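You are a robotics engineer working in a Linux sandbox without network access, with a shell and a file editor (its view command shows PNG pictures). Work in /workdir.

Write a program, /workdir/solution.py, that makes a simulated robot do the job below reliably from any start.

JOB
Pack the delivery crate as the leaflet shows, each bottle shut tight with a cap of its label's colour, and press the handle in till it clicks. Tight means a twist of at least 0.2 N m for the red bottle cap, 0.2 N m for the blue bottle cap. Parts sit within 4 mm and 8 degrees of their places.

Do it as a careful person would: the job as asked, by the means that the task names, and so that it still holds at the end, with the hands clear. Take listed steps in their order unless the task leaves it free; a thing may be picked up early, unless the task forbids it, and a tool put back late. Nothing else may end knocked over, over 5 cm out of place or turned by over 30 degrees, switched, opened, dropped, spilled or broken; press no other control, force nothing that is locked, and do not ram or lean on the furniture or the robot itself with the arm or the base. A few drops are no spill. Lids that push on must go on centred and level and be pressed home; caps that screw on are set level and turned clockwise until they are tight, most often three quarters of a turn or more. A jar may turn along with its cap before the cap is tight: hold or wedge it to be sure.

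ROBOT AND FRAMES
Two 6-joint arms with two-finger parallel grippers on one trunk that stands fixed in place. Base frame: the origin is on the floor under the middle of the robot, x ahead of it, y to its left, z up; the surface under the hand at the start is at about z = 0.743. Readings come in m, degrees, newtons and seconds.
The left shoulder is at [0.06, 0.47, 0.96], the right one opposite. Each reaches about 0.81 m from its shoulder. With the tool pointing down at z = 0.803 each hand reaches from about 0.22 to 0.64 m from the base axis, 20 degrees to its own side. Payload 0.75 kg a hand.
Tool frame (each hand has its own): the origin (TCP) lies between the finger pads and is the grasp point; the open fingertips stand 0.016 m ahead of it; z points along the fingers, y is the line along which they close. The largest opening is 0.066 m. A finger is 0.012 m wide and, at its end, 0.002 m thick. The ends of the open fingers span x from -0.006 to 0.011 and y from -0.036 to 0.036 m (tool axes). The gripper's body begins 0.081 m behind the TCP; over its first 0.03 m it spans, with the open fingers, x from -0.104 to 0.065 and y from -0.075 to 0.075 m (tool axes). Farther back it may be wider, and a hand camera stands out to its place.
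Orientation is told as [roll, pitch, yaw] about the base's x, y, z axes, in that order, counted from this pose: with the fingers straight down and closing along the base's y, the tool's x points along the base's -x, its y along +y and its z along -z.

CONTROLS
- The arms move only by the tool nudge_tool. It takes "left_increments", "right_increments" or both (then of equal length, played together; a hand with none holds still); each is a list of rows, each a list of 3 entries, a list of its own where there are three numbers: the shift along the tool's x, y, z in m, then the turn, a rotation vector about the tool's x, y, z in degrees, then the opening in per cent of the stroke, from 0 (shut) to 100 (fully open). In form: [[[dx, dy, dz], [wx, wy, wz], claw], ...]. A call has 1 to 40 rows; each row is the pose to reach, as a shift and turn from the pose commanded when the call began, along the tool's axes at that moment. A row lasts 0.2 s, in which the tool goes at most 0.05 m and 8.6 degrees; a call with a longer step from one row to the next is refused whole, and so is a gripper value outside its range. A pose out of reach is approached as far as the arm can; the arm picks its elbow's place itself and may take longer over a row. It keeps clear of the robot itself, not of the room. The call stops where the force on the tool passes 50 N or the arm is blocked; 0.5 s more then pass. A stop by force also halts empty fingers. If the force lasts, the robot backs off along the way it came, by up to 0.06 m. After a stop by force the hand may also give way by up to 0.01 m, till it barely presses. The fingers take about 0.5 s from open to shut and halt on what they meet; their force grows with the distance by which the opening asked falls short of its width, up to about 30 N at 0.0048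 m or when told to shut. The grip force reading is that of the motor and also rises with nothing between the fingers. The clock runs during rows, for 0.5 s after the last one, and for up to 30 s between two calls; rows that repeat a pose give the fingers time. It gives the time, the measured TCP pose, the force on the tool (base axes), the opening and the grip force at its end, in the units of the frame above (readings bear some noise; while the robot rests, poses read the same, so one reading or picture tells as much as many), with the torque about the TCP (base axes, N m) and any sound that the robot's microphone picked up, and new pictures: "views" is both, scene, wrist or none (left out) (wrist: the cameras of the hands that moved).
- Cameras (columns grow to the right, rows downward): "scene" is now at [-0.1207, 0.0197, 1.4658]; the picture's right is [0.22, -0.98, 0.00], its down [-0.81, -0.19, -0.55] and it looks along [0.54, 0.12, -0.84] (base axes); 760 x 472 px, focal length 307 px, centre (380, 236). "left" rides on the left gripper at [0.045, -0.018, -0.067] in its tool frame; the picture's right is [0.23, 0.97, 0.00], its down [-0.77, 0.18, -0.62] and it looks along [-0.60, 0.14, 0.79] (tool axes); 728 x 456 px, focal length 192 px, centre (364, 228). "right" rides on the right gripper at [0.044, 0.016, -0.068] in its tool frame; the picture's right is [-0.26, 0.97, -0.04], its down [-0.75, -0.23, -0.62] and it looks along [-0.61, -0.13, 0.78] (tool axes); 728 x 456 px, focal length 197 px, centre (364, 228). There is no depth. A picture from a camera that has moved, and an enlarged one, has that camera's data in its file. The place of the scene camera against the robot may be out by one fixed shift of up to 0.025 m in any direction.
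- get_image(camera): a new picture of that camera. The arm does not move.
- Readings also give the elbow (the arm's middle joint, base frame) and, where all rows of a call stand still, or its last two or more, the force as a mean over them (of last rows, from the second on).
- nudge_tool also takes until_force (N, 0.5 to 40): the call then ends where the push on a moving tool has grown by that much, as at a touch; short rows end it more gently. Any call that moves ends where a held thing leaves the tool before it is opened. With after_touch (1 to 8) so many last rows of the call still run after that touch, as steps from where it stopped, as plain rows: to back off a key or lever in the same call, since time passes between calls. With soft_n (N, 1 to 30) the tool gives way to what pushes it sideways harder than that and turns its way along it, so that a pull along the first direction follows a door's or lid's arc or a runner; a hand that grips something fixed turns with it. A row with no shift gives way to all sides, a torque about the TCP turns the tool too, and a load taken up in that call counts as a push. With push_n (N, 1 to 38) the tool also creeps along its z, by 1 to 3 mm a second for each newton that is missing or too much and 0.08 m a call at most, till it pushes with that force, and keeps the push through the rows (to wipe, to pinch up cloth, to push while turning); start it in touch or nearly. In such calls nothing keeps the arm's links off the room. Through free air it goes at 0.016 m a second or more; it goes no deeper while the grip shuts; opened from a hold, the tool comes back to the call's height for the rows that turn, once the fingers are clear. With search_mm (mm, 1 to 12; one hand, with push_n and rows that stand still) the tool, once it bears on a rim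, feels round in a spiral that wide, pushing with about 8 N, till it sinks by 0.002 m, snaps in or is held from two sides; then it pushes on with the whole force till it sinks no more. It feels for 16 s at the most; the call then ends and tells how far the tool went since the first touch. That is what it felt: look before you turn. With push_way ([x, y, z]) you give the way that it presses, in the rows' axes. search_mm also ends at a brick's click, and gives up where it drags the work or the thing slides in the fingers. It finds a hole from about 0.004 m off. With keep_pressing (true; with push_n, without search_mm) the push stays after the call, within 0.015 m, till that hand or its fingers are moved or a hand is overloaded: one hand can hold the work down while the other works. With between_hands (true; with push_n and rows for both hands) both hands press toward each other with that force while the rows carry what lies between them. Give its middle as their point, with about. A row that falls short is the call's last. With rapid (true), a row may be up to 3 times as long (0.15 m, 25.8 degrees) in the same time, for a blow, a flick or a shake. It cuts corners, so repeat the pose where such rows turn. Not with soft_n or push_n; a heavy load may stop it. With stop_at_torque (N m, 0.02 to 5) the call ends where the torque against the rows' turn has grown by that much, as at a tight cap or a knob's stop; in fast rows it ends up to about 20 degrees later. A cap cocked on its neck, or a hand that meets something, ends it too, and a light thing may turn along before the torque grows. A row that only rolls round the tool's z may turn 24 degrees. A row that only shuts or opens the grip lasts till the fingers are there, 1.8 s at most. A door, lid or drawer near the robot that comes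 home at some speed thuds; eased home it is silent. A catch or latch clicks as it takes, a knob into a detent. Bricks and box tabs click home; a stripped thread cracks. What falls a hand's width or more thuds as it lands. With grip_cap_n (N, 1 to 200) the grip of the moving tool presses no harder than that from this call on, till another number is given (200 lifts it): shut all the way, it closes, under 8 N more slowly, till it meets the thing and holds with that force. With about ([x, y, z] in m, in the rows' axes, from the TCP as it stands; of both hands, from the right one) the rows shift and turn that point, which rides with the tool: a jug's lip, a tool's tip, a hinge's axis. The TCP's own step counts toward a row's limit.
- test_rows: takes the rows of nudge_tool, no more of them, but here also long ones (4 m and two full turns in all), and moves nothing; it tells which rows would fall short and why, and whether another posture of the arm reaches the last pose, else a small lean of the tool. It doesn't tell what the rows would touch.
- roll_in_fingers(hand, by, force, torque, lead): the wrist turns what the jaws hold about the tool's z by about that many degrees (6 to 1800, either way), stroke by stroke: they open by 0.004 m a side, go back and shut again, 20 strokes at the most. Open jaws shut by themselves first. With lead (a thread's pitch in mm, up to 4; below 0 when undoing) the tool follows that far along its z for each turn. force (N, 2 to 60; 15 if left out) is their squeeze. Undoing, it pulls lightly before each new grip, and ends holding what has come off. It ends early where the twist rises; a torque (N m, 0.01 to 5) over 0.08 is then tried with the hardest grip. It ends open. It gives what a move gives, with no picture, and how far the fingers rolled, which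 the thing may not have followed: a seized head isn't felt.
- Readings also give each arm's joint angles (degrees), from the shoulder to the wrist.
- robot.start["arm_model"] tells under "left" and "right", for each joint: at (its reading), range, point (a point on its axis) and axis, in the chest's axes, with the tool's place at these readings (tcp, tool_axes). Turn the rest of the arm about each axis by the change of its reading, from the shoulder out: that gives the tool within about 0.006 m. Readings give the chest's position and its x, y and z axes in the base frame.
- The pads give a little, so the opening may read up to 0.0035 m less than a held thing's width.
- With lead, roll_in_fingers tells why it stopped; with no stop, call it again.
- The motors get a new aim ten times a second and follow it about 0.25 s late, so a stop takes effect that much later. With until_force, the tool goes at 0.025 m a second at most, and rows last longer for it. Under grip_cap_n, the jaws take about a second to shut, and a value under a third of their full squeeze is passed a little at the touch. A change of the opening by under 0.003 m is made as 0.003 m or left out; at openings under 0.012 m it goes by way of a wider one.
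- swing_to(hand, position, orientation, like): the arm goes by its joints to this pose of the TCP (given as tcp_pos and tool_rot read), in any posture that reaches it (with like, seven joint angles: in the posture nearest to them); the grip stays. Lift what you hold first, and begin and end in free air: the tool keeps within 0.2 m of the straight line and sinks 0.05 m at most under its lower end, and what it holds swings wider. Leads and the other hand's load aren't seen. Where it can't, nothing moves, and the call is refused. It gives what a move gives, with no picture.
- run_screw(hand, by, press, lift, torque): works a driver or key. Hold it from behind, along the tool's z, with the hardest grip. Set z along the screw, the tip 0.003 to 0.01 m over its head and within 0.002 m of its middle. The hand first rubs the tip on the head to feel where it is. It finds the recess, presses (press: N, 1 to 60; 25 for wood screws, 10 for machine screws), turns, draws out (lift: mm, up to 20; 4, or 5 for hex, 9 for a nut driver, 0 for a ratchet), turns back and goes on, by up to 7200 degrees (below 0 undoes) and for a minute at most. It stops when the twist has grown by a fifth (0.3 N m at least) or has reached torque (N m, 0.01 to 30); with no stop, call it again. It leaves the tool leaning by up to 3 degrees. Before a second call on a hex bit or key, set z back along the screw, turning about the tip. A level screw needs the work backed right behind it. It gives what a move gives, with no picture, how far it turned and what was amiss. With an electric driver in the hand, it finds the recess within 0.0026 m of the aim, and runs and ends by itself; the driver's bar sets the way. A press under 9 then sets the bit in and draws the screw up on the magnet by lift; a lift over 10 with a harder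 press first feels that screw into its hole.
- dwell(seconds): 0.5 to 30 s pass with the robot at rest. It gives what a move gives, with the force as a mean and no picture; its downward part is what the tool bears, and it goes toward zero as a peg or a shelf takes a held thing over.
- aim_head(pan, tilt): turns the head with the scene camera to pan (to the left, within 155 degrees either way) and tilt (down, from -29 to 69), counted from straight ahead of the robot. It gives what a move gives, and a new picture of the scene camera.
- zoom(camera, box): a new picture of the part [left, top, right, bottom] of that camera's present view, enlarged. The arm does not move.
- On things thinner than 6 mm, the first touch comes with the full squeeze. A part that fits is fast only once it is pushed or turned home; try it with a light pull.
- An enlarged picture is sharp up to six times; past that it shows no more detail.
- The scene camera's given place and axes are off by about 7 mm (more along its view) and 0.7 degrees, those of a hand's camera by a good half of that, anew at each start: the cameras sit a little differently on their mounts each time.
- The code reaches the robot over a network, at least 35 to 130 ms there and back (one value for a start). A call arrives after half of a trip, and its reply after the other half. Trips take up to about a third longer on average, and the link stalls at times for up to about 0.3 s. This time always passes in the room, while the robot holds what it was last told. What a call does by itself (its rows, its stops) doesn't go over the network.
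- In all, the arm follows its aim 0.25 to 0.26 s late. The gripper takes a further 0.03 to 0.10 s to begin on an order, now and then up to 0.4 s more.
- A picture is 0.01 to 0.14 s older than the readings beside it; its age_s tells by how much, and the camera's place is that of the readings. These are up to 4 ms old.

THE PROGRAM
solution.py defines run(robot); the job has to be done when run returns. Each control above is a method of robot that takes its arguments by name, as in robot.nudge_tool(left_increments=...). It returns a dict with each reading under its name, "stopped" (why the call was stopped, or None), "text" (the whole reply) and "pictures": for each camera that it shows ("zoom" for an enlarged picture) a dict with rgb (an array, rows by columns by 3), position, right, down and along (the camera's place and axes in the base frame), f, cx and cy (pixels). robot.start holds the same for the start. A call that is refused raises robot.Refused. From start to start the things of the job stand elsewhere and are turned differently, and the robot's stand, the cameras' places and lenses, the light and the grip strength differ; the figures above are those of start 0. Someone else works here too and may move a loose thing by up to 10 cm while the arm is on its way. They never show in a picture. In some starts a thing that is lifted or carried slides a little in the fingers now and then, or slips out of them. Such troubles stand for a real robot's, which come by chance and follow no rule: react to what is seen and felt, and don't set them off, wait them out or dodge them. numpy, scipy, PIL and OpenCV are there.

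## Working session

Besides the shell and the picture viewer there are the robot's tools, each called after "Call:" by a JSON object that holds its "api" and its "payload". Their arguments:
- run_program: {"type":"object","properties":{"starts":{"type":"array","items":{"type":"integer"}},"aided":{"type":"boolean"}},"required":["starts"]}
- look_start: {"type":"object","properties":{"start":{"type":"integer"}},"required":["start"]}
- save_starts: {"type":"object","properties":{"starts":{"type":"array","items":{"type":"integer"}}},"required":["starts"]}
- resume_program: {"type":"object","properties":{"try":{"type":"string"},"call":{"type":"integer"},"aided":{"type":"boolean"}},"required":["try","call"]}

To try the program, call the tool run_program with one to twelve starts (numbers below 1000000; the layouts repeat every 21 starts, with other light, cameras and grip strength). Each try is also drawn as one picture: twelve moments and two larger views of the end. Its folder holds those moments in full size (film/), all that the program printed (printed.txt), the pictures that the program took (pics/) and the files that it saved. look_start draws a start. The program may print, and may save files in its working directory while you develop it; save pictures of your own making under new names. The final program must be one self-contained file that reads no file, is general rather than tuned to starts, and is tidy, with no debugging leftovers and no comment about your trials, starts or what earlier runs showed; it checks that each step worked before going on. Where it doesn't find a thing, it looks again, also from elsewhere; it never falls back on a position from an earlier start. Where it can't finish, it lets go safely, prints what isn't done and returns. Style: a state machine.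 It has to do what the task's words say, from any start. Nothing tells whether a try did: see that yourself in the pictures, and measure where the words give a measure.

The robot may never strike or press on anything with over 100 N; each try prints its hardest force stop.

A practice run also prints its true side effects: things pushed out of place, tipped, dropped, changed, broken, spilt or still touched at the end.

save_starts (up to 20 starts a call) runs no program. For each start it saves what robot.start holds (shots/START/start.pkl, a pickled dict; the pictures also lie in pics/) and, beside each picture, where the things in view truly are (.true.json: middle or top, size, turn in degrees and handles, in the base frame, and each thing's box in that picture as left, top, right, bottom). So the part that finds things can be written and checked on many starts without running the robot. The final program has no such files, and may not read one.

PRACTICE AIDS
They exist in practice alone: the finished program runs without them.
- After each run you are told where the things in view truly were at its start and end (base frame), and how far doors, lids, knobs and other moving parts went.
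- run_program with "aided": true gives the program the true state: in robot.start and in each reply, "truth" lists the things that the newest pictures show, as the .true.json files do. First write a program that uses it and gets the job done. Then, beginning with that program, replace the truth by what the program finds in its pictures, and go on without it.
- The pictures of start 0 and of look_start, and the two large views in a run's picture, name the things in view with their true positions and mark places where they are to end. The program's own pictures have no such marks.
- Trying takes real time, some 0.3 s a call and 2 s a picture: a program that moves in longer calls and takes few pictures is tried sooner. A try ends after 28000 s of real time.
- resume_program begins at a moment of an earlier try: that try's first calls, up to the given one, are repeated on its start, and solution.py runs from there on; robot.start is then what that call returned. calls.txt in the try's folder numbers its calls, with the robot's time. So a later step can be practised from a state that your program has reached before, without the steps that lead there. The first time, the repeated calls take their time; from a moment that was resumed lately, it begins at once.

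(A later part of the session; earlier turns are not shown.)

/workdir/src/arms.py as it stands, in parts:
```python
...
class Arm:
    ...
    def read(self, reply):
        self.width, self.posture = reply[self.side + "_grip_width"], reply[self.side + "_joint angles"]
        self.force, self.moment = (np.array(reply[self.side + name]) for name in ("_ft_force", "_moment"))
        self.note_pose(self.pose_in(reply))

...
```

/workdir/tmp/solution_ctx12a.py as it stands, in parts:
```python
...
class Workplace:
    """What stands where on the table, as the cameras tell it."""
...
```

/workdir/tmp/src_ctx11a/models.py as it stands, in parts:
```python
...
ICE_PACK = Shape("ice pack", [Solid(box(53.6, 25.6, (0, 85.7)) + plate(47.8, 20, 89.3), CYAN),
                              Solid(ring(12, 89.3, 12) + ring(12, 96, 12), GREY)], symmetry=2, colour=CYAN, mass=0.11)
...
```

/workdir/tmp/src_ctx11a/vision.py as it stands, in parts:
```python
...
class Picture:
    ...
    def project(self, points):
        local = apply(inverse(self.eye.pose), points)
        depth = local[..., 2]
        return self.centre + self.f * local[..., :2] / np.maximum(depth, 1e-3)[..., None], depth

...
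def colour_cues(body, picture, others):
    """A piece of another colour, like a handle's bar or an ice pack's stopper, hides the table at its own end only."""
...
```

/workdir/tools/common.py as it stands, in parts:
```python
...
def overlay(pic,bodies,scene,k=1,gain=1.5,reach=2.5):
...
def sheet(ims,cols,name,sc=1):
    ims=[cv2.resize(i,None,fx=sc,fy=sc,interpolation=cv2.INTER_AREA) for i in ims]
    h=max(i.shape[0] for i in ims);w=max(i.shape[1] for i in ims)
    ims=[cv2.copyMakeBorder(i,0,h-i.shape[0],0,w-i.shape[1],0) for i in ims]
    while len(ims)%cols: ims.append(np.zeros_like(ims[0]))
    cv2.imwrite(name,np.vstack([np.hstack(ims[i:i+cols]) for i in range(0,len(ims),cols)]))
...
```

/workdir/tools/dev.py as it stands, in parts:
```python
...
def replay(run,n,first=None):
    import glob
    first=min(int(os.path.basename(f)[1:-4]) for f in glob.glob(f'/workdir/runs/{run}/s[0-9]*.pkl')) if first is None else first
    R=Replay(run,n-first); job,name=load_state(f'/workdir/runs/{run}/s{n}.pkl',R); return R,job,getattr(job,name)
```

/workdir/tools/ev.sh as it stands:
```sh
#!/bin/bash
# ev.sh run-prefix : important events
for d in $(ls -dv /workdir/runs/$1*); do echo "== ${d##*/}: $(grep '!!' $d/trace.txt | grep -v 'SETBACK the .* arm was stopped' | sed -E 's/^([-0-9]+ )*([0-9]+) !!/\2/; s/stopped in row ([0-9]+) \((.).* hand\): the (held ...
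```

Call:
{"api": "run_program", "payload": {"starts": [7363,7366,6310,6317,7360,5257,4218,7350], "aided": true}}

```text
start 7363: the program ran to its end; ended at 1175 s after 999 calls; force stops 0; side effects: none; picture: runs/064_start7363/film.png
truly, at the start (base frame, m): long divider middle [0.374, 0.257, 0.763], turned 66.0 degrees; short divider middle [0.34, 0.272, 0.763], turned 66.0 degrees; ice pack middle [0.471, -0.261, 0.779], turned -177.0 degrees; short divider middle [0.306, 0.288, 0.763], turned 66.0 degrees; ice pack middle [0.451, 0.275, 0.779], turned -159.0 degrees; black coffee bottle middle [0.543, -0.028, 0.798], turned -1.0 degrees; black coffee bottle middle [0.505, 0.142, 0.798], turned 169.0 degrees; milk coffee bottle middle [0.319, 0.448, 0.798], turned -81.0 degrees; milk coffee bottle middle [0.6, -0.118, 0.798], turned 107.0 degrees; red bottle cap middle [0.257, 0.124, 0.742], turned 147.0 degrees; red bottle cap middle [0.292, 0.075, 0.742], turned -81.0 degrees; blue bottle cap middle [0.205, 0.234, 0.742], turned -52.0 degrees; blue bottle cap middle [0.212, -0.028, 0.742], turned -57.0 degrees; carrying handle middle [0.399, -0.131, 0.743], turned -86.0 degrees; delivery crate middle [0.393, 0.085, 0.765], turned -83.0 degrees; slotted stand middle [0.34, 0.272, 0.743], turned -114.0 degrees
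truly, at the end (base frame, m): short divider middle [0.396, 0.069, 0.766], turned -174.0 degrees; ice pack middle [0.366, 0.082, 0.788], turned 96.0 degrees; short divider middle [0.392, 0.1, 0.766], turned -174.0 degrees; ice pack middle [0.423, 0.088, 0.788], turned -84.0 degrees; black coffee bottle middle [0.361, 0.126, 0.808], turned 3.0 degrees; black coffee bottle middle [0.419, 0.132, 0.808], turned -176.0 degrees; milk coffee bottle middle [0.428, 0.043, 0.808], turned -86.0 degrees; milk coffee bottle middle [0.371, 0.038, 0.808], turned 96.0 degrees; red bottle cap middle [0.419, 0.132, 0.867], turned 75.0 degrees; red bottle cap middle [0.361, 0.126, 0.867], turned 144.0 degrees; blue bottle cap middle [0.371, 0.038, 0.867], turned 14.0 degrees; blue bottle cap middle [0.428, 0.043, 0.867], turned 5.0 degrees; carrying handle middle [0.394, 0.085, 0.84], turned 96.0 degrees; red drip filter middle [0.407, -0.355, 0.763], turned -76.0 degrees; blue drip filter middle [0.264, -0.379, 0.763], turned -116.0 degrees; gold filter lid middle [0.32, -0.476, 0.748], turned -60.0 degrees
grasp: the right arm was stopped: stopped in row 3 (right hand): the held thing left the tool; the commanded pose is now the measured one
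the blue cap is tight at 0.60 N m
the blue cap is tight at 1.05 N m
the red cap is tight at 0.71 N m
the red cap is tight at 1.10 N m
the handle has clicked in
the crate is packed

start 7366: the program ran to its end; ended at 1257 s after 1170 calls; force stops 0; side effects: none; picture: runs/064_start7366/film.png
truly, at the start (base frame, m): long divider middle [0.366, 0.328, 0.759], turned 82.0 degrees; short divider middle [0.312, 0.342, 0.765], turned 75.0 degrees; ice pack middle [0.53, 0.37, 0.781], turned -148.0 degrees; short divider middle [0.276, 0.352, 0.765], turned 75.0 degrees; ice pack middle [0.637, -0.189, 0.781], turned 33.0 degrees; black coffee bottle middle [0.431, 0.326, 0.8], turned -56.0 degrees; black coffee bottle middle [0.29, 0.076, 0.8], turned -90.0 degrees; milk coffee bottle middle [0.513, 0.489, 0.8], turned 2.0 degrees; milk coffee bottle middle [0.562, 0.187, 0.8], turned -110.0 degrees; red bottle cap middle [0.299, 0.212, 0.744], turned -68.0 degrees; red bottle cap middle [0.25, 0.159, 0.744], turned -160.0 degrees; blue bottle cap middle [0.283, 0.486, 0.744], turned 68.0 degrees; blue bottle cap middle [0.513, -0.242, 0.744], turned -13.0 degrees; carrying handle middle [0.401, -0.139, 0.745], turned -90.0 degrees; delivery crate middle [0.44, 0.157, 0.767], turned -80.0 degrees; slotted stand middle [0.312, 0.342, 0.745], turned -105.0 degrees
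truly, at the end (base frame, m): long divider middle [0.44, 0.157, 0.769], turned -81.0 degrees; short divider middle [0.442, 0.142, 0.769], turned -171.0 degrees; ice pack middle [0.468, 0.162, 0.79], turned -81.0 degrees; short divider middle [0.437, 0.172, 0.769], turned -171.0 degrees; ice pack middle [0.412, 0.153, 0.79], turned 99.0 degrees; black coffee bottle middle [0.462, 0.206, 0.81], turned -83.0 degrees; black coffee bottle middle [0.404, 0.197, 0.81], turned 6.0 degrees; milk coffee bottle middle [0.476, 0.118, 0.81], turned -83.0 degrees; milk coffee bottle middle [0.418, 0.108, 0.81], turned -83.0 degrees; red bottle cap middle [0.404, 0.197, 0.869], turned 128.0 degrees; red bottle cap middle [0.462, 0.206, 0.869], turned 38.0 degrees; blue bottle cap middle [0.476, 0.118, 0.869], turned -5.0 degrees; blue bottle cap middle [0.418, 0.108, 0.869], turned -71.0 degrees; carrying handle middle [0.44, 0.157, 0.842], turned 99.0 degrees; blue drip filter middle [0.345, -0.31, 0.767], turned -98.0 degrees; gold filter lid middle [0.391, -0.411, 0.75], turned -59.0 degrees
the blue cap is tight at 0.49 N m
the blue cap is tight at 0.56 N m
the red cap is tight at 0.61 N m
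the red cap is tight at 0.52 N m
the handle has clicked in
the crate is packed

start 6310: the program ran to its end; ended at 1461 s after 1273 calls; force stops 0; side effects: none; picture: runs/064_start6310/film.png
truly, at the start (base frame, m): long divider middle [0.411, 0.226, 0.764], turned 107.0 degrees; short divider middle [0.371, 0.214, 0.764], turned 107.0 degrees; ice pack middle [0.539, -0.298, 0.782], turned 54.0 degrees; short divider middle [0.331, 0.202, 0.764], turned 107.0 degrees; ice pack middle [0.66, -0.049, 0.782], turned -20.0 degrees; black coffee bottle middle [0.679, 0.2, 0.804], turned 3.0 degrees; black coffee bottle middle [0.655, -0.159, 0.804], turned -79.0 degrees; milk coffee bottle middle [0.656, -0.295, 0.804], turned 8.0 degrees; milk coffee bottle middle [0.527, 0.285, 0.804], turned -117.0 degrees; red bottle cap middle [0.517, 0.175, 0.74], turned -152.0 degrees; red bottle cap middle [0.324, 0.03, 0.74], turned -179.0 degrees; blue bottle cap middle [0.369, -0.098, 0.74], turned -91.0 degrees; blue bottle cap middle [0.51, -0.133, 0.74], turned 111.0 degrees; carrying handle middle [0.392, -0.264, 0.742], turned -85.0 degrees; slotted stand middle [0.371, 0.214, 0.742], turned -73.0 degrees; delivery crate middle [0.527, 0.018, 0.766], turned -117.0 degrees
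truly, at the end (base frame, m): ice pack middle [0.556, 0.001, 0.792], turned 61.0 degrees; ice pack middle [0.499, 0.031, 0.792], turned -119.0 degrees; black coffee bottle middle [0.523, 0.075, 0.814], turned -31.0 degrees; black coffee bottle middle [0.58, 0.044, 0.814], turned -121.0 degrees; milk coffee bottle middle [0.531, -0.043, 0.814], turned 59.0 degrees; milk coffee bottle middle [0.475, -0.012, 0.814], turned 151.0 degrees; red bottle cap middle [0.523, 0.075, 0.88], turned 80.0 degrees; red bottle cap middle [0.58, 0.044, 0.88], turned 97.0 degrees; blue bottle cap middle [0.531, -0.043, 0.88], turned 169.0 degrees; blue bottle cap middle [0.475, -0.012, 0.88], turned -77.0 degrees; carrying handle middle [0.527, 0.016, 0.85], turned 61.0 degrees; blue drip filter middle [0.337, -0.426, 0.76], turned -92.0 degrees; red drip filter middle [0.442, -0.43, 0.76], turned -92.0 degrees; gold filter lid middle [0.295, -0.542, 0.746], turned -145.0 degrees; slotted stand middle [0.374, 0.214, 0.742], turned -73.0 degrees; blue filter lid middle [0.468, -0.524, 0.746], turned -129.0 degrees
the red cap is tight at 0.77 N m
the blue cap is tight at 0.92 N m
the blue cap is tight at 1.17 N m
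the red cap is tight at 0.97 N m
the handle has clicked in
the crate is packed

start 6317: the program ran to its end; ended at 986 s after 851 calls; force stops 0; side effects: none; picture: runs/064_start6317/film.png
truly, at the start (base frame, m): long divider middle [0.396, 0.295, 0.762], turned 52.0 degrees; short divider middle [0.354, 0.327, 0.767], turned 53.0 degrees; ice pack middle [0.282, 0.178, 0.783], turned -52.0 degrees; short divider middle [0.299, 0.345, 0.762], turned 55.0 degrees; ice pack middle [0.55, -0.155, 0.783], turned -149.0 degrees; black coffee bottle middle [0.434, 0.172, 0.803], turned 95.0 degrees; black coffee bottle middle [0.647, -0.195, 0.803], turned -127.0 degrees; milk coffee bottle middle [0.609, -0.057, 0.803], turned 32.0 degrees; milk coffee bottle middle [0.61, 0.18, 0.803], turned -164.0 degrees; red bottle cap middle [0.262, -0.135, 0.746], turned -25.0 degrees; red bottle cap middle [0.312, 0.028, 0.746], turned -175.0 degrees; blue bottle cap middle [0.649, 0.115, 0.746], turned 167.0 degrees; blue bottle cap middle [0.29, -0.048, 0.746], turned -107.0 degrees; carrying handle middle [0.415, -0.233, 0.748], turned -67.0 degrees; delivery crate middle [0.424, 0.013, 0.769], turned -110.0 degrees; slotted stand middle [0.354, 0.327, 0.748], turned -127.0 degrees
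truly, at the end (base frame, m): 
grasp: the ice pack is the other way up
sink: the ice pack does not go home
sink: the ice pack does not go home
sink: the ice pack does not go home
sink: the ice pack does not go home
sink: the ice pack does not go home
not done: ice pack, red bottle, red bottle, blue bottle, blue bottle, red cap, red cap, blue cap, blue cap, handle

start 7360: the program ran to its end; ended at 1421 s after 1269 calls; force stops 0; side effects: none; picture: runs/064_start7360/film.png
truly, at the start (base frame, m): long divider middle [0.411, 0.226, 0.764], turned 107.0 degrees; short divider middle [0.371, 0.214, 0.764], turned 107.0 degrees; ice pack middle [0.539, -0.299, 0.782], turned 54.0 degrees; short divider middle [0.331, 0.202, 0.764], turned 107.0 degrees; ice pack middle [0.66, -0.049, 0.782], turned -20.0 degrees; black coffee bottle middle [0.679, 0.199, 0.804], turned 3.0 degrees; black coffee bottle middle [0.655, -0.159, 0.804], turned -79.0 degrees; milk coffee bottle middle [0.656, -0.295, 0.804], turned 8.0 degrees; milk coffee bottle middle [0.527, 0.284, 0.804], turned -117.0 degrees; red bottle cap middle [0.517, 0.175, 0.74], turned -153.0 degrees; red bottle cap middle [0.324, 0.03, 0.74], turned -179.0 degrees; blue bottle cap middle [0.369, -0.098, 0.74], turned -91.0 degrees; blue bottle cap middle [0.51, -0.133, 0.74], turned 111.0 degrees; carrying handle middle [0.392, -0.264, 0.742], turned -85.0 degrees; slotted stand middle [0.371, 0.214, 0.742], turned -73.0 degrees; delivery crate middle [0.527, 0.017, 0.766], turned -117.0 degrees
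truly, at the end (base frame, m): ice pack middle [0.557, 0.004, 0.792], turned 63.0 degrees; ice pack middle [0.499, 0.032, 0.792], turned 63.0 degrees; black coffee bottle middle [0.522, 0.078, 0.814], turned -30.0 degrees; black coffee bottle middle [0.58, 0.048, 0.814], turned -119.0 degrees; milk coffee bottle middle [0.534, -0.041, 0.814], turned 63.0 degrees; milk coffee bottle middle [0.477, -0.011, 0.814], turned 150.0 degrees; red bottle cap middle [0.522, 0.078, 0.88], turned 50.0 degrees; red bottle cap middle [0.58, 0.048, 0.88], turned 94.0 degrees; blue bottle cap middle [0.534, -0.041, 0.88], turned -171.0 degrees; blue bottle cap middle [0.477, -0.011, 0.88], turned -80.0 degrees; carrying handle middle [0.528, 0.019, 0.85], turned 63.0 degrees; blue drip filter middle [0.337, -0.426, 0.76], turned -92.0 degrees; red drip filter middle [0.442, -0.43, 0.76], turned -92.0 degrees; gold filter lid middle [0.295, -0.542, 0.746], turned -145.0 degrees; blue filter lid middle [0.467, -0.524, 0.746], turned -129.0 degrees; slotted stand middle [0.37, 0.214, 0.742], turned -73.0 degrees
the red cap is tight at 0.65 N m
the blue cap is tight at 0.88 N m
the blue cap is tight at 0.53 N m
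the red cap is tight at 0.91 N m
the handle has clicked in
the crate is packed

start 5257: the program ran to its end; ended at 1265 s after 1101 calls; force stops 0; side effects: none; picture: runs/064_start5257/film.png
truly, at the start (base frame, m): long divider middle [0.375, 0.288, 0.772], turned -99.0 degrees; short divider middle [0.352, 0.283, 0.772], turned 79.0 degrees; ice pack middle [0.437, 0.152, 0.788], turned 104.0 degrees; short divider middle [0.313, 0.29, 0.772], turned 79.0 degrees; ice pack middle [0.615, 0.308, 0.788], turned -143.0 degrees; black coffee bottle middle [0.457, 0.307, 0.809], turned 104.0 degrees; black coffee bottle middle [0.575, 0.169, 0.809], turned 83.0 degrees; milk coffee bottle middle [0.641, -0.048, 0.809], turned 21.0 degrees; milk coffee bottle middle [0.659, -0.216, 0.809], turned 43.0 degrees; red bottle cap middle [0.294, 0.01, 0.75], turned -155.0 degrees; red bottle cap middle [0.26, -0.192, 0.75], turned 136.0 degrees; blue bottle cap middle [0.304, -0.081, 0.75], turned -134.0 degrees; blue bottle cap middle [0.355, 0.036, 0.75], turned 76.0 degrees; carrying handle middle [0.452, -0.262, 0.751], turned -86.0 degrees; slotted stand middle [0.352, 0.283, 0.751], turned -101.0 degrees; delivery crate middle [0.475, -0.011, 0.774], turned -108.0 degrees
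truly, at the end (base frame, m): long divider middle [0.476, -0.011, 0.776], turned 72.0 degrees; ice pack middle [0.446, -0.002, 0.798], turned 72.0 degrees; ice pack middle [0.504, -0.019, 0.798], turned -108.0 degrees; black coffee bottle middle [0.461, 0.043, 0.819], turned 159.0 degrees; black coffee bottle middle [0.519, 0.024, 0.819], turned 70.0 degrees; milk coffee bottle middle [0.432, -0.045, 0.819], turned -21.0 degrees; milk coffee bottle middle [0.49, -0.064, 0.819], turned 70.0 degrees; red bottle cap middle [0.519, 0.024, 0.88], turned 139.0 degrees; red bottle cap middle [0.461, 0.043, 0.88], turned -128.0 degrees; blue bottle cap middle [0.49, -0.064, 0.88], turned -150.0 degrees; blue bottle cap middle [0.432, -0.045, 0.88], turned -70.0 degrees; carrying handle middle [0.475, -0.011, 0.852], turned 72.0 degrees; red drip filter middle [0.364, -0.452, 0.772], turned -56.0 degrees; blue drip filter middle [0.257, -0.403, 0.772], turned -106.0 degrees; gold filter lid middle [0.269, -0.506, 0.756], turned -87.0 degrees; slotted stand middle [0.349, 0.284, 0.751], turned -101.0 degrees
the red cap is tight at 0.87 N m
the red cap is tight at 0.85 N m
enter: the blue cap cannot be put there as it lies in the fingers
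the blue cap is tight at 0.98 N m
the blue cap is tight at 0.80 N m
the handle has clicked in
the crate is packed

start 4218: the program ran to its end; ended at 1318 s after 1140 calls; force stops 0; side effects: none; picture: runs/064_start4218/film.png
truly, at the start (base frame, m): long divider middle [0.336, 0.318, 0.762], turned 97.0 degrees; short divider middle [0.298, 0.313, 0.762], turned 97.0 degrees; ice pack middle [0.718, -0.101, 0.778], turned -10.0 degrees; short divider middle [0.26, 0.309, 0.762], turned 97.0 degrees; ice pack middle [0.661, -0.052, 0.778], turned -99.0 degrees; black coffee bottle middle [0.628, 0.279, 0.798], turned -72.0 degrees; black coffee bottle middle [0.612, 0.067, 0.798], turned 47.0 degrees; milk coffee bottle middle [0.433, 0.398, 0.798], turned 85.0 degrees; milk coffee bottle middle [0.497, 0.325, 0.798], turned -107.0 degrees; red bottle cap middle [0.37, 0.071, 0.741], turned -13.0 degrees; red bottle cap middle [0.312, 0.423, 0.741], turned -99.0 degrees; blue bottle cap middle [0.368, 0.155, 0.741], turned -59.0 degrees; blue bottle cap middle [0.399, -0.024, 0.741], turned 168.0 degrees; carrying handle middle [0.444, -0.146, 0.742], turned -70.0 degrees; slotted stand middle [0.298, 0.313, 0.742], turned -83.0 degrees; delivery crate middle [0.498, 0.165, 0.764], turned -85.0 degrees
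truly, at the end (base frame, m): long divider middle [0.499, 0.164, 0.766], turned 95.0 degrees; short divider middle [0.5, 0.148, 0.766], turned 4.0 degrees; ice pack middle [0.527, 0.167, 0.788], turned 95.0 degrees; ice pack middle [0.469, 0.162, 0.788], turned 95.0 degrees; black coffee bottle middle [0.524, 0.212, 0.808], turned -87.0 degrees; black coffee bottle middle [0.465, 0.206, 0.808], turned 94.0 degrees; milk coffee bottle middle [0.472, 0.117, 0.808], turned 3.0 degrees; milk coffee bottle middle [0.531, 0.121, 0.808], turned -175.0 degrees; red bottle cap middle [0.524, 0.212, 0.868], turned -125.0 degrees; red bottle cap middle [0.465, 0.206, 0.868], turned 27.0 degrees; blue bottle cap middle [0.531, 0.121, 0.868], turned 77.0 degrees; blue bottle cap middle [0.472, 0.117, 0.868], turned 53.0 degrees; carrying handle middle [0.498, 0.164, 0.841], turned 94.0 degrees; blue drip filter middle [0.407, -0.324, 0.764], turned -84.0 degrees; slotted stand middle [0.297, 0.313, 0.742], turned -83.0 degrees; gold filter lid middle [0.442, -0.424, 0.747], turned -117.0 degrees
bring: the right arm was stopped: stopped in row 27 (right hand): the held thing left the tool; the commanded pose is now the measured one
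the blue cap is tight at 0.60 N m
the blue cap is tight at 0.51 N m
the red cap is tight at 0.56 N m
the red cap is tight at 0.82 N m
the handle has clicked in
the crate is packed

start 7350: the program ran to its end; ended at 1240 s after 1083 calls; force stops 0; side effects: none; picture: runs/064_start7350/film.png
truly, at the start (base frame, m): long divider middle [0.394, 0.233, 0.775], turned -102.0 degrees; short divider middle [0.354, 0.241, 0.775], turned 78.0 degrees; ice pack middle [0.482, 0.371, 0.792], turned -169.0 degrees; short divider middle [0.314, 0.249, 0.775], turned -102.0 degrees; ice pack middle [0.618, 0.081, 0.792], turned -132.0 degrees; black coffee bottle middle [0.655, 0.202, 0.814], turned -157.0 degrees; black coffee bottle middle [0.603, 0.273, 0.814], turned -136.0 degrees; milk coffee bottle middle [0.663, -0.086, 0.814], turned 57.0 degrees; milk coffee bottle middle [0.534, -0.224, 0.814], turned 103.0 degrees; red bottle cap middle [0.541, 0.193, 0.752], turned -50.0 degrees; red bottle cap middle [0.357, 0.447, 0.752], turned -148.0 degrees; blue bottle cap middle [0.37, -0.092, 0.752], turned -2.0 degrees; blue bottle cap middle [0.345, -0.036, 0.752], turned -106.0 degrees; carrying handle middle [0.393, -0.231, 0.754], turned -95.0 degrees; delivery crate middle [0.481, 0.056, 0.777], turned -91.0 degrees; slotted stand middle [0.354, 0.241, 0.754], turned -102.0 degrees
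truly, at the end (base frame, m): long divider middle [0.481, 0.056, 0.779], turned -92.0 degrees; short divider middle [0.48, 0.039, 0.779], turned -2.0 degrees; ice pack middle [0.512, 0.056, 0.803], turned -92.0 degrees; short divider middle [0.481, 0.073, 0.779], turned 178.0 degrees; ice pack middle [0.449, 0.057, 0.803], turned -92.0 degrees; black coffee bottle middle [0.451, 0.107, 0.824], turned 175.0 degrees; black coffee bottle middle [0.514, 0.104, 0.824], turned 176.0 degrees; milk coffee bottle middle [0.446, 0.009, 0.824], turned 87.0 degrees; milk coffee bottle middle [0.51, 0.008, 0.824], turned 88.0 degrees; red bottle cap middle [0.514, 0.104, 0.889], turned -73.0 degrees; red bottle cap middle [0.451, 0.107, 0.889], turned -144.0 degrees; blue bottle cap middle [0.446, 0.009, 0.889], turned -114.0 degrees; blue bottle cap middle [0.51, 0.008, 0.889], turned 172.0 degrees; carrying handle middle [0.481, 0.057, 0.86], turned 88.0 degrees; blue drip filter middle [0.316, -0.397, 0.773], turned -96.0 degrees; red drip filter middle [0.436, -0.393, 0.773], turned -91.0 degrees
the blue cap is tight at 1.08 N m
the blue cap is tight at 1.29 N m
the red cap is tight at 0.61 N m
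the red cap is tight at 0.61 N m
the handle has clicked in
the crate is packed
```

```bash
cd /workdir; rm -rf runs/*/pics; cp tmp/solution_ctx12a.py solution.py; cd tools; bash ev.sh 064 | cut -c1-420; grep -n -E "other way|SETBACK|RECOVER" ../runs/064_start6317/trace.txt | head; cat t87.py | head -30
```

```text
== 064_start4218: 216 held thing left r27|228 shifted RC [4.7 -11.8 0]|228 shifted BC [4.3 16.8 0]|235 found IP [380 121 744] lean 90 |1115 snap |1140 end 1849s cpu 294s 580 MB undone 0|
== 064_start5257: 770 SB blue cap cannot be put there as it lies in the fingers|1076 snap |1101 end 1846s cpu 308s 314 MB undone 0|
== 064_start6310: 210 shifted BB [2.9 -1.2 0]|1248 snap |1273 end 1998s cpu 303s 464 MB undone 0|
== 064_start6317: 249 SB ice pack is the other way up|381 SB ice pack does not go home|497 SB ice pack does not go home|611 SB ice pack does not go home|722 SB ice pack does not go home|830 SB ice pack does not go home|851 end 1387s cpu 255s 565 MB undone 10|
== 064_start7350: 101 shifted RB [4.1 1.2 0]|1058 snap |1083 end 1736s cpu 277s 361 MB undone 0|
== 064_start7360: 1244 snap |1269 end 2032s cpu 336s 457 MB undone 0|
== 064_start7363: 435 held thing left r3|452 found RB [543 -30 799] lean 0 |974 snap |999 end 1689s cpu 297s 357 MB undone 0|
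== 064_start7366: 1145 snap |1170 end 1933s cpu 299s 365 MB undone 0|
95:249 !! SETBACK the ice pack is the other way up
96:249 RECOVER
168:381 !! SETBACK the ice pack does not go home
169:381 RECOVER
235:497 !! SETBACK the ice pack does not go home
236:497 RECOVER
301:611 !! SETBACK the ice pack does not go home
302:611 RECOVER
365:722 !! SETBACK the ice pack does not go home
366:722 RECOVER
# t87.py out run@n ... : overlays of the first look of those states
exec(open('/workdir/tools/dev.py').read())
ims=[]; _s=Workplace.sight
class Stop(BaseException): pass
def sight(w,arm,t,sp,*b):
    keep=[]; _l=w.look
    def look(*a): keep[:]=_l(*a); return list(keep)
    w.look=look; r=_s(w,arm,t,sp,*b); print(r); ims.extend(overlay(p,[t],w.things) for p in keep); raise Stop
Workplace.sight=sight
for a in sys.argv[2:]:
    run,n=a.split('@'); R,job,state=replay(run,int(n))
    try:
        for _ in range(3): state=state()
    except (Stop,Diverged,Setback) as e: pass
sheet(ims,3,'/workdir/tmp/'+sys.argv[1]+'.jpg',0.7)
```

```bash
cd /workdir; sed -n 72,135p runs/064_start6317/trace.txt | cut -c1-170; grep -n "def proves_upended" -A16 src/workplace.py; grep -n "def right_way_up" -B30 -A32 src/vision.py; grep -n -E "assurance|turn_over" src/*.py
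```

```text
198 shut 23.4
203 fit 0.94 ok 
203 BRING
204 move off [0.6 1.5 66.7 -0.1 -0.1 -0.2] F [2 -1 0] w 23.4
204 ENTER
208 fit 0.88 ok off [0.1 1.1 67.1 -0.3 0.4 -0.4]
209 move off [0.1 -0.4 61.9 0.2 -0.1 0.1] F [0 0 1] w 23.4
210 move off [0.3 0.9 55.2 0.3 -0.2 0.2] F [1 -1 1] w 23.4
211 move off [1.4 1.1 39.5 0.3 -0.2 -0.3] F [0 -1 1] w 23.4
215 fit 0.88 ok off [0.8 -1.5 36.8 -0.1 -0.3 0.1]
215 SINK
216 move off [1.4 -0.5 23.8 0.1 -0.1 0.3] F [1 0 1] w 23.4
217 move off [1.8 -1.0 10.4 -0.1 -0.1 -0.1] F [1 0 0] w 23.4
218 move off [0.1 0.6 -0.1 0.2 -0.1 0] F [-4 5 0] w 23.4
219 move off [-0.5 0.8 0 0.1 0.2 -0.1] F [1 -3 7] w 23.4
224 fit 0.82 ok off [-0.9 1.5 0.6 0.5 -0.2 -0.1]
224 RELEASE
231 fit 0.95 ok IP[-1.1 1.3 -0.4 0 0 -0.3] off [-1.1 1.3 0.1 0 0 -0.3]
231 PLAN
234 APPROACH right IP cost 2.3 open 60 tilt 20 20 (0, -30.8, 10)
242 fit 0.88 ok 
242 GRASP
244 shut 23.4
249 !! SETBACK the ice pack is the other way up
249 RECOVER
250 shut 23.4
254 fit 0.91 ERR [0 0 -8] IP[0 0 2.8 0 0 0] 
254 BRING
255 move off [-1.5 -0.5 -13.3 -0.2 0.3 -0.3] F [6 4 -3] w 23.4
255 SET_DOWN
259 fit 0.90 ERR [0 1 -8] IP[-0.1 -0.1 -1.3 0.1 0.1 -0.3] off [-1.7 -1.1 -14.8 -0.2 0.4 -0.4]
260 move off [0.8 0.9 0.5 -0.2 0.2 0] F [-4 -3 0] w 23.4
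261 move off [-0.7 -0.4 1.2 0.2 -0.3 0] F [1 0 0] w 23.4
261 RELEASE
268 fit 0.56 ok IP[-8.7 -3.4 0 0 0 -2.1] off [-9.6 -3.9 0 0 0 -2.1]
268 PLAN
271 APPROACH right IP cost 4.4 open 66 tilt 10 88 air
277 fit 0.90 ERR [0 0 -7] IP[0.1 0.1 7.6 0 0 0.1] 
277 PLAN
280 APPROACH right IP cost 4.7 open 66 tilt 20 83 air
286 fit 0.90 ERR [1 0 -7] 
286 GRASP
288 shut 49.8
293 fit 0.95 ERR [0 1 -7] IP[0.6 -2.4 -0.9 -1.3 -0.3 0.2] 
293 BRING
294 move off [-1.0 -0.2 1.2 -0.1 -0.2 0.1] F [4 4 -2] w 49.8
294 APPROACH left IP cost 0 open 48 tilt 70 20 (0, -30.8, 10)
300 fit 0.77 ERR [-6 2 -1] IP[-1.3 13.4 1.5 10.0 1.1 -0.4] 
300 GRASP
302 shut 23.4
311 fit 0.86 ERR [-6 3 -1] 
311 BRING
312 move off [-1.4 -0.9 66.9 -0.4 0.2 -0.5] F [-4 4 1] w 23.3
312 ENTER
316 fit 0.82 ERR [0 -1 7] off [-1.2 -1.3 67.6 -1.0 -0.2 -0.5]
317 move off [0.3 0.4 62.2 0.2 -0.2 0.1] F [3 -5 -1] w 23.3
318 move off [2.0 -1.8 53.1 -0.2 -0.5 0.1] F [0 1 0] w 23.3
319 move off [-0.3 -0.1 40.8 0 -0.3 0] F [1 -1 0] w 23.3
323 fit 0.76 ERR [0 -1 6] off [-0.5 -0.1 40.2 0.3 -0.6 0.2]
323 SINK
324 move off [-0.4 -0.5 24.7 0 -0.1 0.2] F [1 -1 0] w 23.3
325 move off [0 0.1 12.2 -0.1 -0.4 0.1] F [2 0 0] w 23.3
326 move off [-1.4 0.9 5.7 0 -0.1 -0.1] F [-1 2 8] w 23.3
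327 move off [-2.6 1.6 5.7 0.2 0.6 -0.1] F [-2 2 16] w 23.3
186:    def proves_upended(self, thing, pictures):
187-        """Weigh which way up a thing is, if its outline is much the same both ways. Tells whether it had to be turned over."""
188-        if thing.shape in (HANDLE, ICE_PACK, *DIVIDERS, *CAP.values()):
189-            thing.assurance += right_way_up(thing, pictures, self.things)
190-        upended = thing.assurance < -0.6
191-        if upended:
192-            thing.turn_over()
193-        return upended
194-
195-    def steadied(self, view):
196-        """A hand's view, with the hand fitted to the things that it shows."""
197-        things = [thing for thing in self.things if thing.rides_on(self.table)]
198-        fit([view], things, [Unknown(view.eye.parent, HAND_SPREAD)], self.things, (4, 2, 1), 100)
199-        return view
200-
201-    def has_room(self, body):
202-        return not any(body.overlaps(thing) for thing in self.things if {thing.shape, body.shape} - set(DIVIDERS) != {STAND})
557-            rim, inside = rings = picture.sample(picture.project(points)[0])
558-            shade = np.median(rim.max(-1)) / (np.percentile(inside.max(-1), 30) + 1)
559-            yield sign * np.sign(1.18 - shade) * picture.likeness(rings, cap.shape.colour).mean() ** 6
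560-
561-
562-def divider_cues(divider, picture, others):
563-    """A divider's face is broken in the half with the notches, and whole in the other."""
564-    long, facing = divider.shape is LONG_DIVIDER, unit(picture.eye.pose[:3, 3] - divider.middle) @ divider.pose[:3, 1]
565-    for x, z in itertools.product((-17, 17) if long else (0,), (12, 36)):
566-        points = divider.point(MM * np.array([(x + dx, 3 * np.sign(facing), z + dz) for dz in range(-8, 9, 2) for dx in range(-9, 10)]))
567-        lines = picture.sample(picture.project(points)[0]).reshape(9, -1, 3)[picture.shows(points, others).reshape(9, -1).all(1)]
568-        if abs(facing) > 0.25 and len(lines) > 2:
569-            profile = np.log(np.median(lines, axis=0) + 5)
570-            dip = np.minimum(*(np.abs(profile[4:-4] - side.mean(0)).max(1) for side in (profile[:3], profile[-3:]))).max()
571-            yield (1 if long == (z > 24) else -1) * math.log(np.clip(dip / 0.14, 0.37, 2.7)) * len(lines) / 9
572-
573-
574-def colour_cues(body, picture, others):
575-    """A piece of another colour, like a handle's bar or an ice pack's stopper, hides the table at its own end only."""
576-    twin, eye = Body(body.shape, body.pose, scale=body.scale), picture.eye.pose[:3, 3]
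577-    piece = next(solid for solid in body.shape.solids if solid.colour != body.shape.colour)
578-    for sign in (1, -1):
579-        points = twin.point((piece.corners + piece.middle) / 2)
580-        shown = picture.shows(points, others) & (cast(eye, points - eye, [twin])[2] == piece.colour)
581-        rgb = picture.sample(picture.project(points)[0])
582-        like, bare = (np.minimum(1.5 * picture.likeness(rgb, colour), 0.6) for colour in (piece.colour, GREEN))
583-        yield sign * np.mean(shown * (like - bare))
584-        twin.turn_over()
585-
586-
587:def right_way_up(body, pictures, scene):
588-    """Above zero where the pictures bear out which end of a body is its top, below zero where they tell of the other."""
589-    cues = cap_cues if body.shape in CAP.values() else divider_cues if body.shape in DIVIDERS else colour_cues
590-    return sum(sum(cues(body, picture, [other for other in scene if other is not body])) for picture in pictures)
src/vision.py:26:    assurance = 0.0
src/vision.py:62:    def turn_over(self):
src/vision.py:63:        self.T, self.assurance = self.T @ pose(2 * self.shape.heart * self.scale, rot(X * math.pi)), -self.assurance
src/vision.py:584:        twin.turn_over()
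src/workplace.py:179:            body.turn_over()
src/workplace.py:189:            thing.assurance += right_way_up(thing, pictures, self.things)
src/workplace.py:190:        upended = thing.assurance < -0.6
src/workplace.py:192:            thing.turn_over()
```

```bash
cd /workdir/tools && export OMP_NUM_THREADS=1 && cat t88.py; grep -n "ICE_PACK =" -A4 ../src/models.py; grep -n "def likeness" -A12 ../src/vision.py; grep -n "def outside_of" -A8 ../src/vision.py; grep -n "def shows" -A8 ../src/vision.py; grep -n "HUES" ../src/*.py | head -3 | cut -c1-260; grep -n "heart" ../src/*.py; cat > t93.py <<'E'
# t93.py out run from to shape: which-way-up cues in each look, with crops
exec(open('/workdir/tools/dev.py').read())
import glob
out,run,a,b=sys.argv[1],sys.argv[2],int(sys.argv[3]),int(sys.argv[4]); ims=[]; _p=Workplace.proves_upended
def pu(w,t,pics):
    if t.shape is ICE_PACK:
        cues=[list(colour_cues(t,p,[o for o in w.things if o is not t])) for p in pics]
        print(n,'had %.2f'%t.assurance,np.round(cues,2).tolist())
        for p in pics:
            px=p.project(t.skin)[0]; c=(px.min(0)+px.max(0))/2; h=np.ptp(px,axis=0).max()*.7
            M=np.array([[100/h,0,100-c[0]*100/h],[0,100/h,100-c[1]*100/h]]); im=cv2.warpAffine(overlay(p,[],w.things),M,(200,200)); cv2.putText(im,str(n),(2,12),0,.45,(0,255,255),1); ims.append(im)
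    return _p(w,t,pics)
Workplace.proves_upended=pu
for n in sorted(int(os.path.basename(f)[1:-4]) for f in glob.glob(f'../runs/{run}/s*.pkl')):
    if a<=n<=b:
        R,job,state=replay(run,n)
        if state.__name__ in('plan','bring'): continue
        try: state()
        except (Diverged,Setback) as e: pass
sheet(ims,6,'/workdir/tmp/'+out+'.jpg',1)
E
timeout 500 python3 t93.py r1 064_start6317 234 312
```

```text
# cue values in all first looks of the states
exec(open('/workdir/tools/dev.py').read())
import re
_s=Workplace.sight; _r=right_way_up; V=[]
def right_way_up(b,p,s): V[:]=[[round(float(_r(b,[x],s)),1) for x in p]]; return 1
class Stop(BaseException): pass
def sight(w,*a): V[:]=[]; _s(w,*a); raise Stop
Workplace.sight=sight
read_log0=read_log
for run in sys.argv[1:]:
    rows=[]; L=read_log0(run); read_log=lambda r:L; cur=None
    for line in open(f'/workdir/runs/{run}/trace.txt'):
        m=re.match(r'(\d+) ([A-Z_]+)( \w+ (\w+))?',line)
        if not m: continue
        n=int(m[1])
        if m[2]=='APPROACH': cur=m[4]
        if m[2] in('APPROACH','GRASP','ENTER','SET_DOWN'):
            R,job,state=replay(run,n)
            try:
                for _ in range(3): state=state()
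            except (Stop,Diverged,Setback) as e:
                if isinstance(e,Stop) and V: rows.append((n,cur,m[2][0].lower(),V[0]))
    pickle.dump(rows,open(f'/workdir/tmp/notch/cue_{run}.pkl','wb'))
    print(run,' '.join('%s %.1f/%.1f'%(k,min(v),np.median(v)) for k in 'LD SD IP RB BB RC BC H'.split() if (v:=[sum(r[3]) for r in rows if r[1]==k])),[r for r in rows if sum(r[3])<-.3],flush=True)
143:ICE_PACK = Shape("ice pack", [Solid(box(53.6, 25.6, (0, 85.7)) + plate(47.8, 20, 89.3), CYAN),
144-                              Solid(ring(12, 89.3, 12) + ring(12, 96, 12), GREY)], symmetry=2, colour=CYAN, mass=0.11)
145-BOTTLE = {RED: bottle_shape("red bottle", RED, DARK), BLUE: bottle_shape("blue bottle", BLUE, WOOD)}
146-CAP = {RED: cap_shape("red cap", RED), BLUE: cap_shape("blue cap", BLUE)}
147-HANDLE = handle_shape()
158:    def likeness(self, rgb, colour):
159-        """From 0 to 1, how much these values look like that colour (one, or one for each)."""
160-        a, b = (np.clip((c + 2) * 50 + 0.5, 0, 200).astype(int) for c in chroma(rgb))
161-        share = COLOUR_TABLE[colour, a, b]
162-        light = rgb.max(-1) / self.level
163-        black = np.maximum(share * np.clip((0.8 - light) / 0.25, 0, 1), np.clip((0.4 - light) / 0.15, 0, 1))
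164-        return np.where(colour >= BLACK, black, share)
165-
166-    def mask(self, colour):
167-        return cv2.blur(self.likeness(self.rgb, colour).astype(np.float32), (3, 3)) > 0.45
168-
169-    def cells(self, pixels):
170-        return tuple(np.clip(pixels[..., k] + 0.5, 0, self.size[k] - 1).astype(int) for k in (1, 0))
172:    def outside_of(self, colour, pixels):
173-        """How many pixels these lie outside of that colour's patches; below zero inside."""
174-        if colour not in self.maps:
175-            inside = self.mask(colour).astype(np.uint8)
176-            outer, inner = (cv2.distanceTransform(m, cv2.DIST_L2, 3) for m in (1 - inside, inside))
177-            self.maps[colour] = np.clip(np.round(outer - inner), -120, 120).astype(np.int8)
178-        return self.maps[colour][self.cells(pixels)].astype(np.float32)
179-
180-    def off_edge(self, pixels, normals):
143:    def shows(self, points, scene):
144-        """Which of these points are in view, hidden neither by the scene nor by the robot."""
145-        eye, (pixels, depth) = self.eye.pose[:3, 3], self.project(points)
146-        return self.contains(pixels) & (depth > 0) & (cast(eye, points - eye, scene + self.robot_parts)[0] > 1)
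147-
148-    def may_show(self, body):
149-        pixels, depth = self.project(body.point(body.shape.corners))
150-        return depth.max() > 0 and np.all(pixels.max(0) > 0) and np.all(pixels.min(0) < self.size)
151-
../src/vision.py:70:HUES = {GREEN: ((-0.14, -0.16), (-0.22, -0.20)), WOOD: ((0.12, -0.27), (0.28, -0.40)),
../src/vision.py:79:    for a, b in np.array([HUES[c] for c in range(len(HUES))]):
../src/vision.py:123:        red, blue = np.mean(HUES[GREEN], axis=0) - peak
../src/models.py:39:    """A rigid set of solids with its origin in the middle of its foot, and its heart amid those of its main colour."""
../src/models.py:53:        self.heart = (own.min(0) + own.max(0)) / 2
../src/vision.py:63:        self.T, self.assurance = self.T @ pose(2 * self.shape.heart * self.scale, rot(X * math.pi)), -self.assurance
../src/vision.py:481:    found, size, heart = [], 2 * shape.radius * scale, shape.heart * scale
../src/vision.py:482:    height = table.T[2, 3] + (rest @ heart)[2] - (shape.corners @ rest[2]).min() * scale + 4 * MM * (shape in DIVIDERS)
../src/vision.py:493:            body = Body(shape, inverse(table.T) @ pose(spot - turn @ heart, turn), table, scale)
234 had 0.19 [[-0.019999999552965164, -0.0], [-0.5699999928474426, -0.0], [0.10999999940395355, -0.0]]
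242 had -0.28 [[0.0, -0.0], [-0.5600000023841858, -0.0], [-0.05999999865889549, -0.0]]
249 had 0.89 [[0.0, 0.11999999731779099], [0.0, 0.5799999833106995], [0.0, 0.33000001311302185]]
255 had 1.93 [[0.0, -0.0], [0.0, 0.5600000023841858], [0.0, 0.20999999344348907]]
261 had 2.70 [[0.0, 0.009999999776482582], [0.0, 0.5899999737739563], [0.0, 0.009999999776482582]]
271 had 3.31 [[0.0, 0.07999999821186066], [0.0, 0.5799999833106995], [0.0, 0.09000000357627869]]
280 had 4.06 [[0.0, -0.0], [0.0, -0.0], [0.0, 0.25]]
286 had 4.31 [[0.0, -0.0], [0.0, -0.0], [0.0, 0.10999999940395355]]
294 had 4.42 [[-0.05999999865889549, -0.0], [0.0, -0.25999999046325684], [-0.0, -0.0]]
300 had 4.09 [[0.0, -0.0], [0.0, -0.0], [-0.0, -0.0]]
312 had 4.09 [[0.0, -0.0], [0.0, 0.05000000074505806], [-0.0, -0.0]]
312 had 4.14 [[0.0, -0.0], [0.0, -0.0], [-0.0, -0.0]]
```

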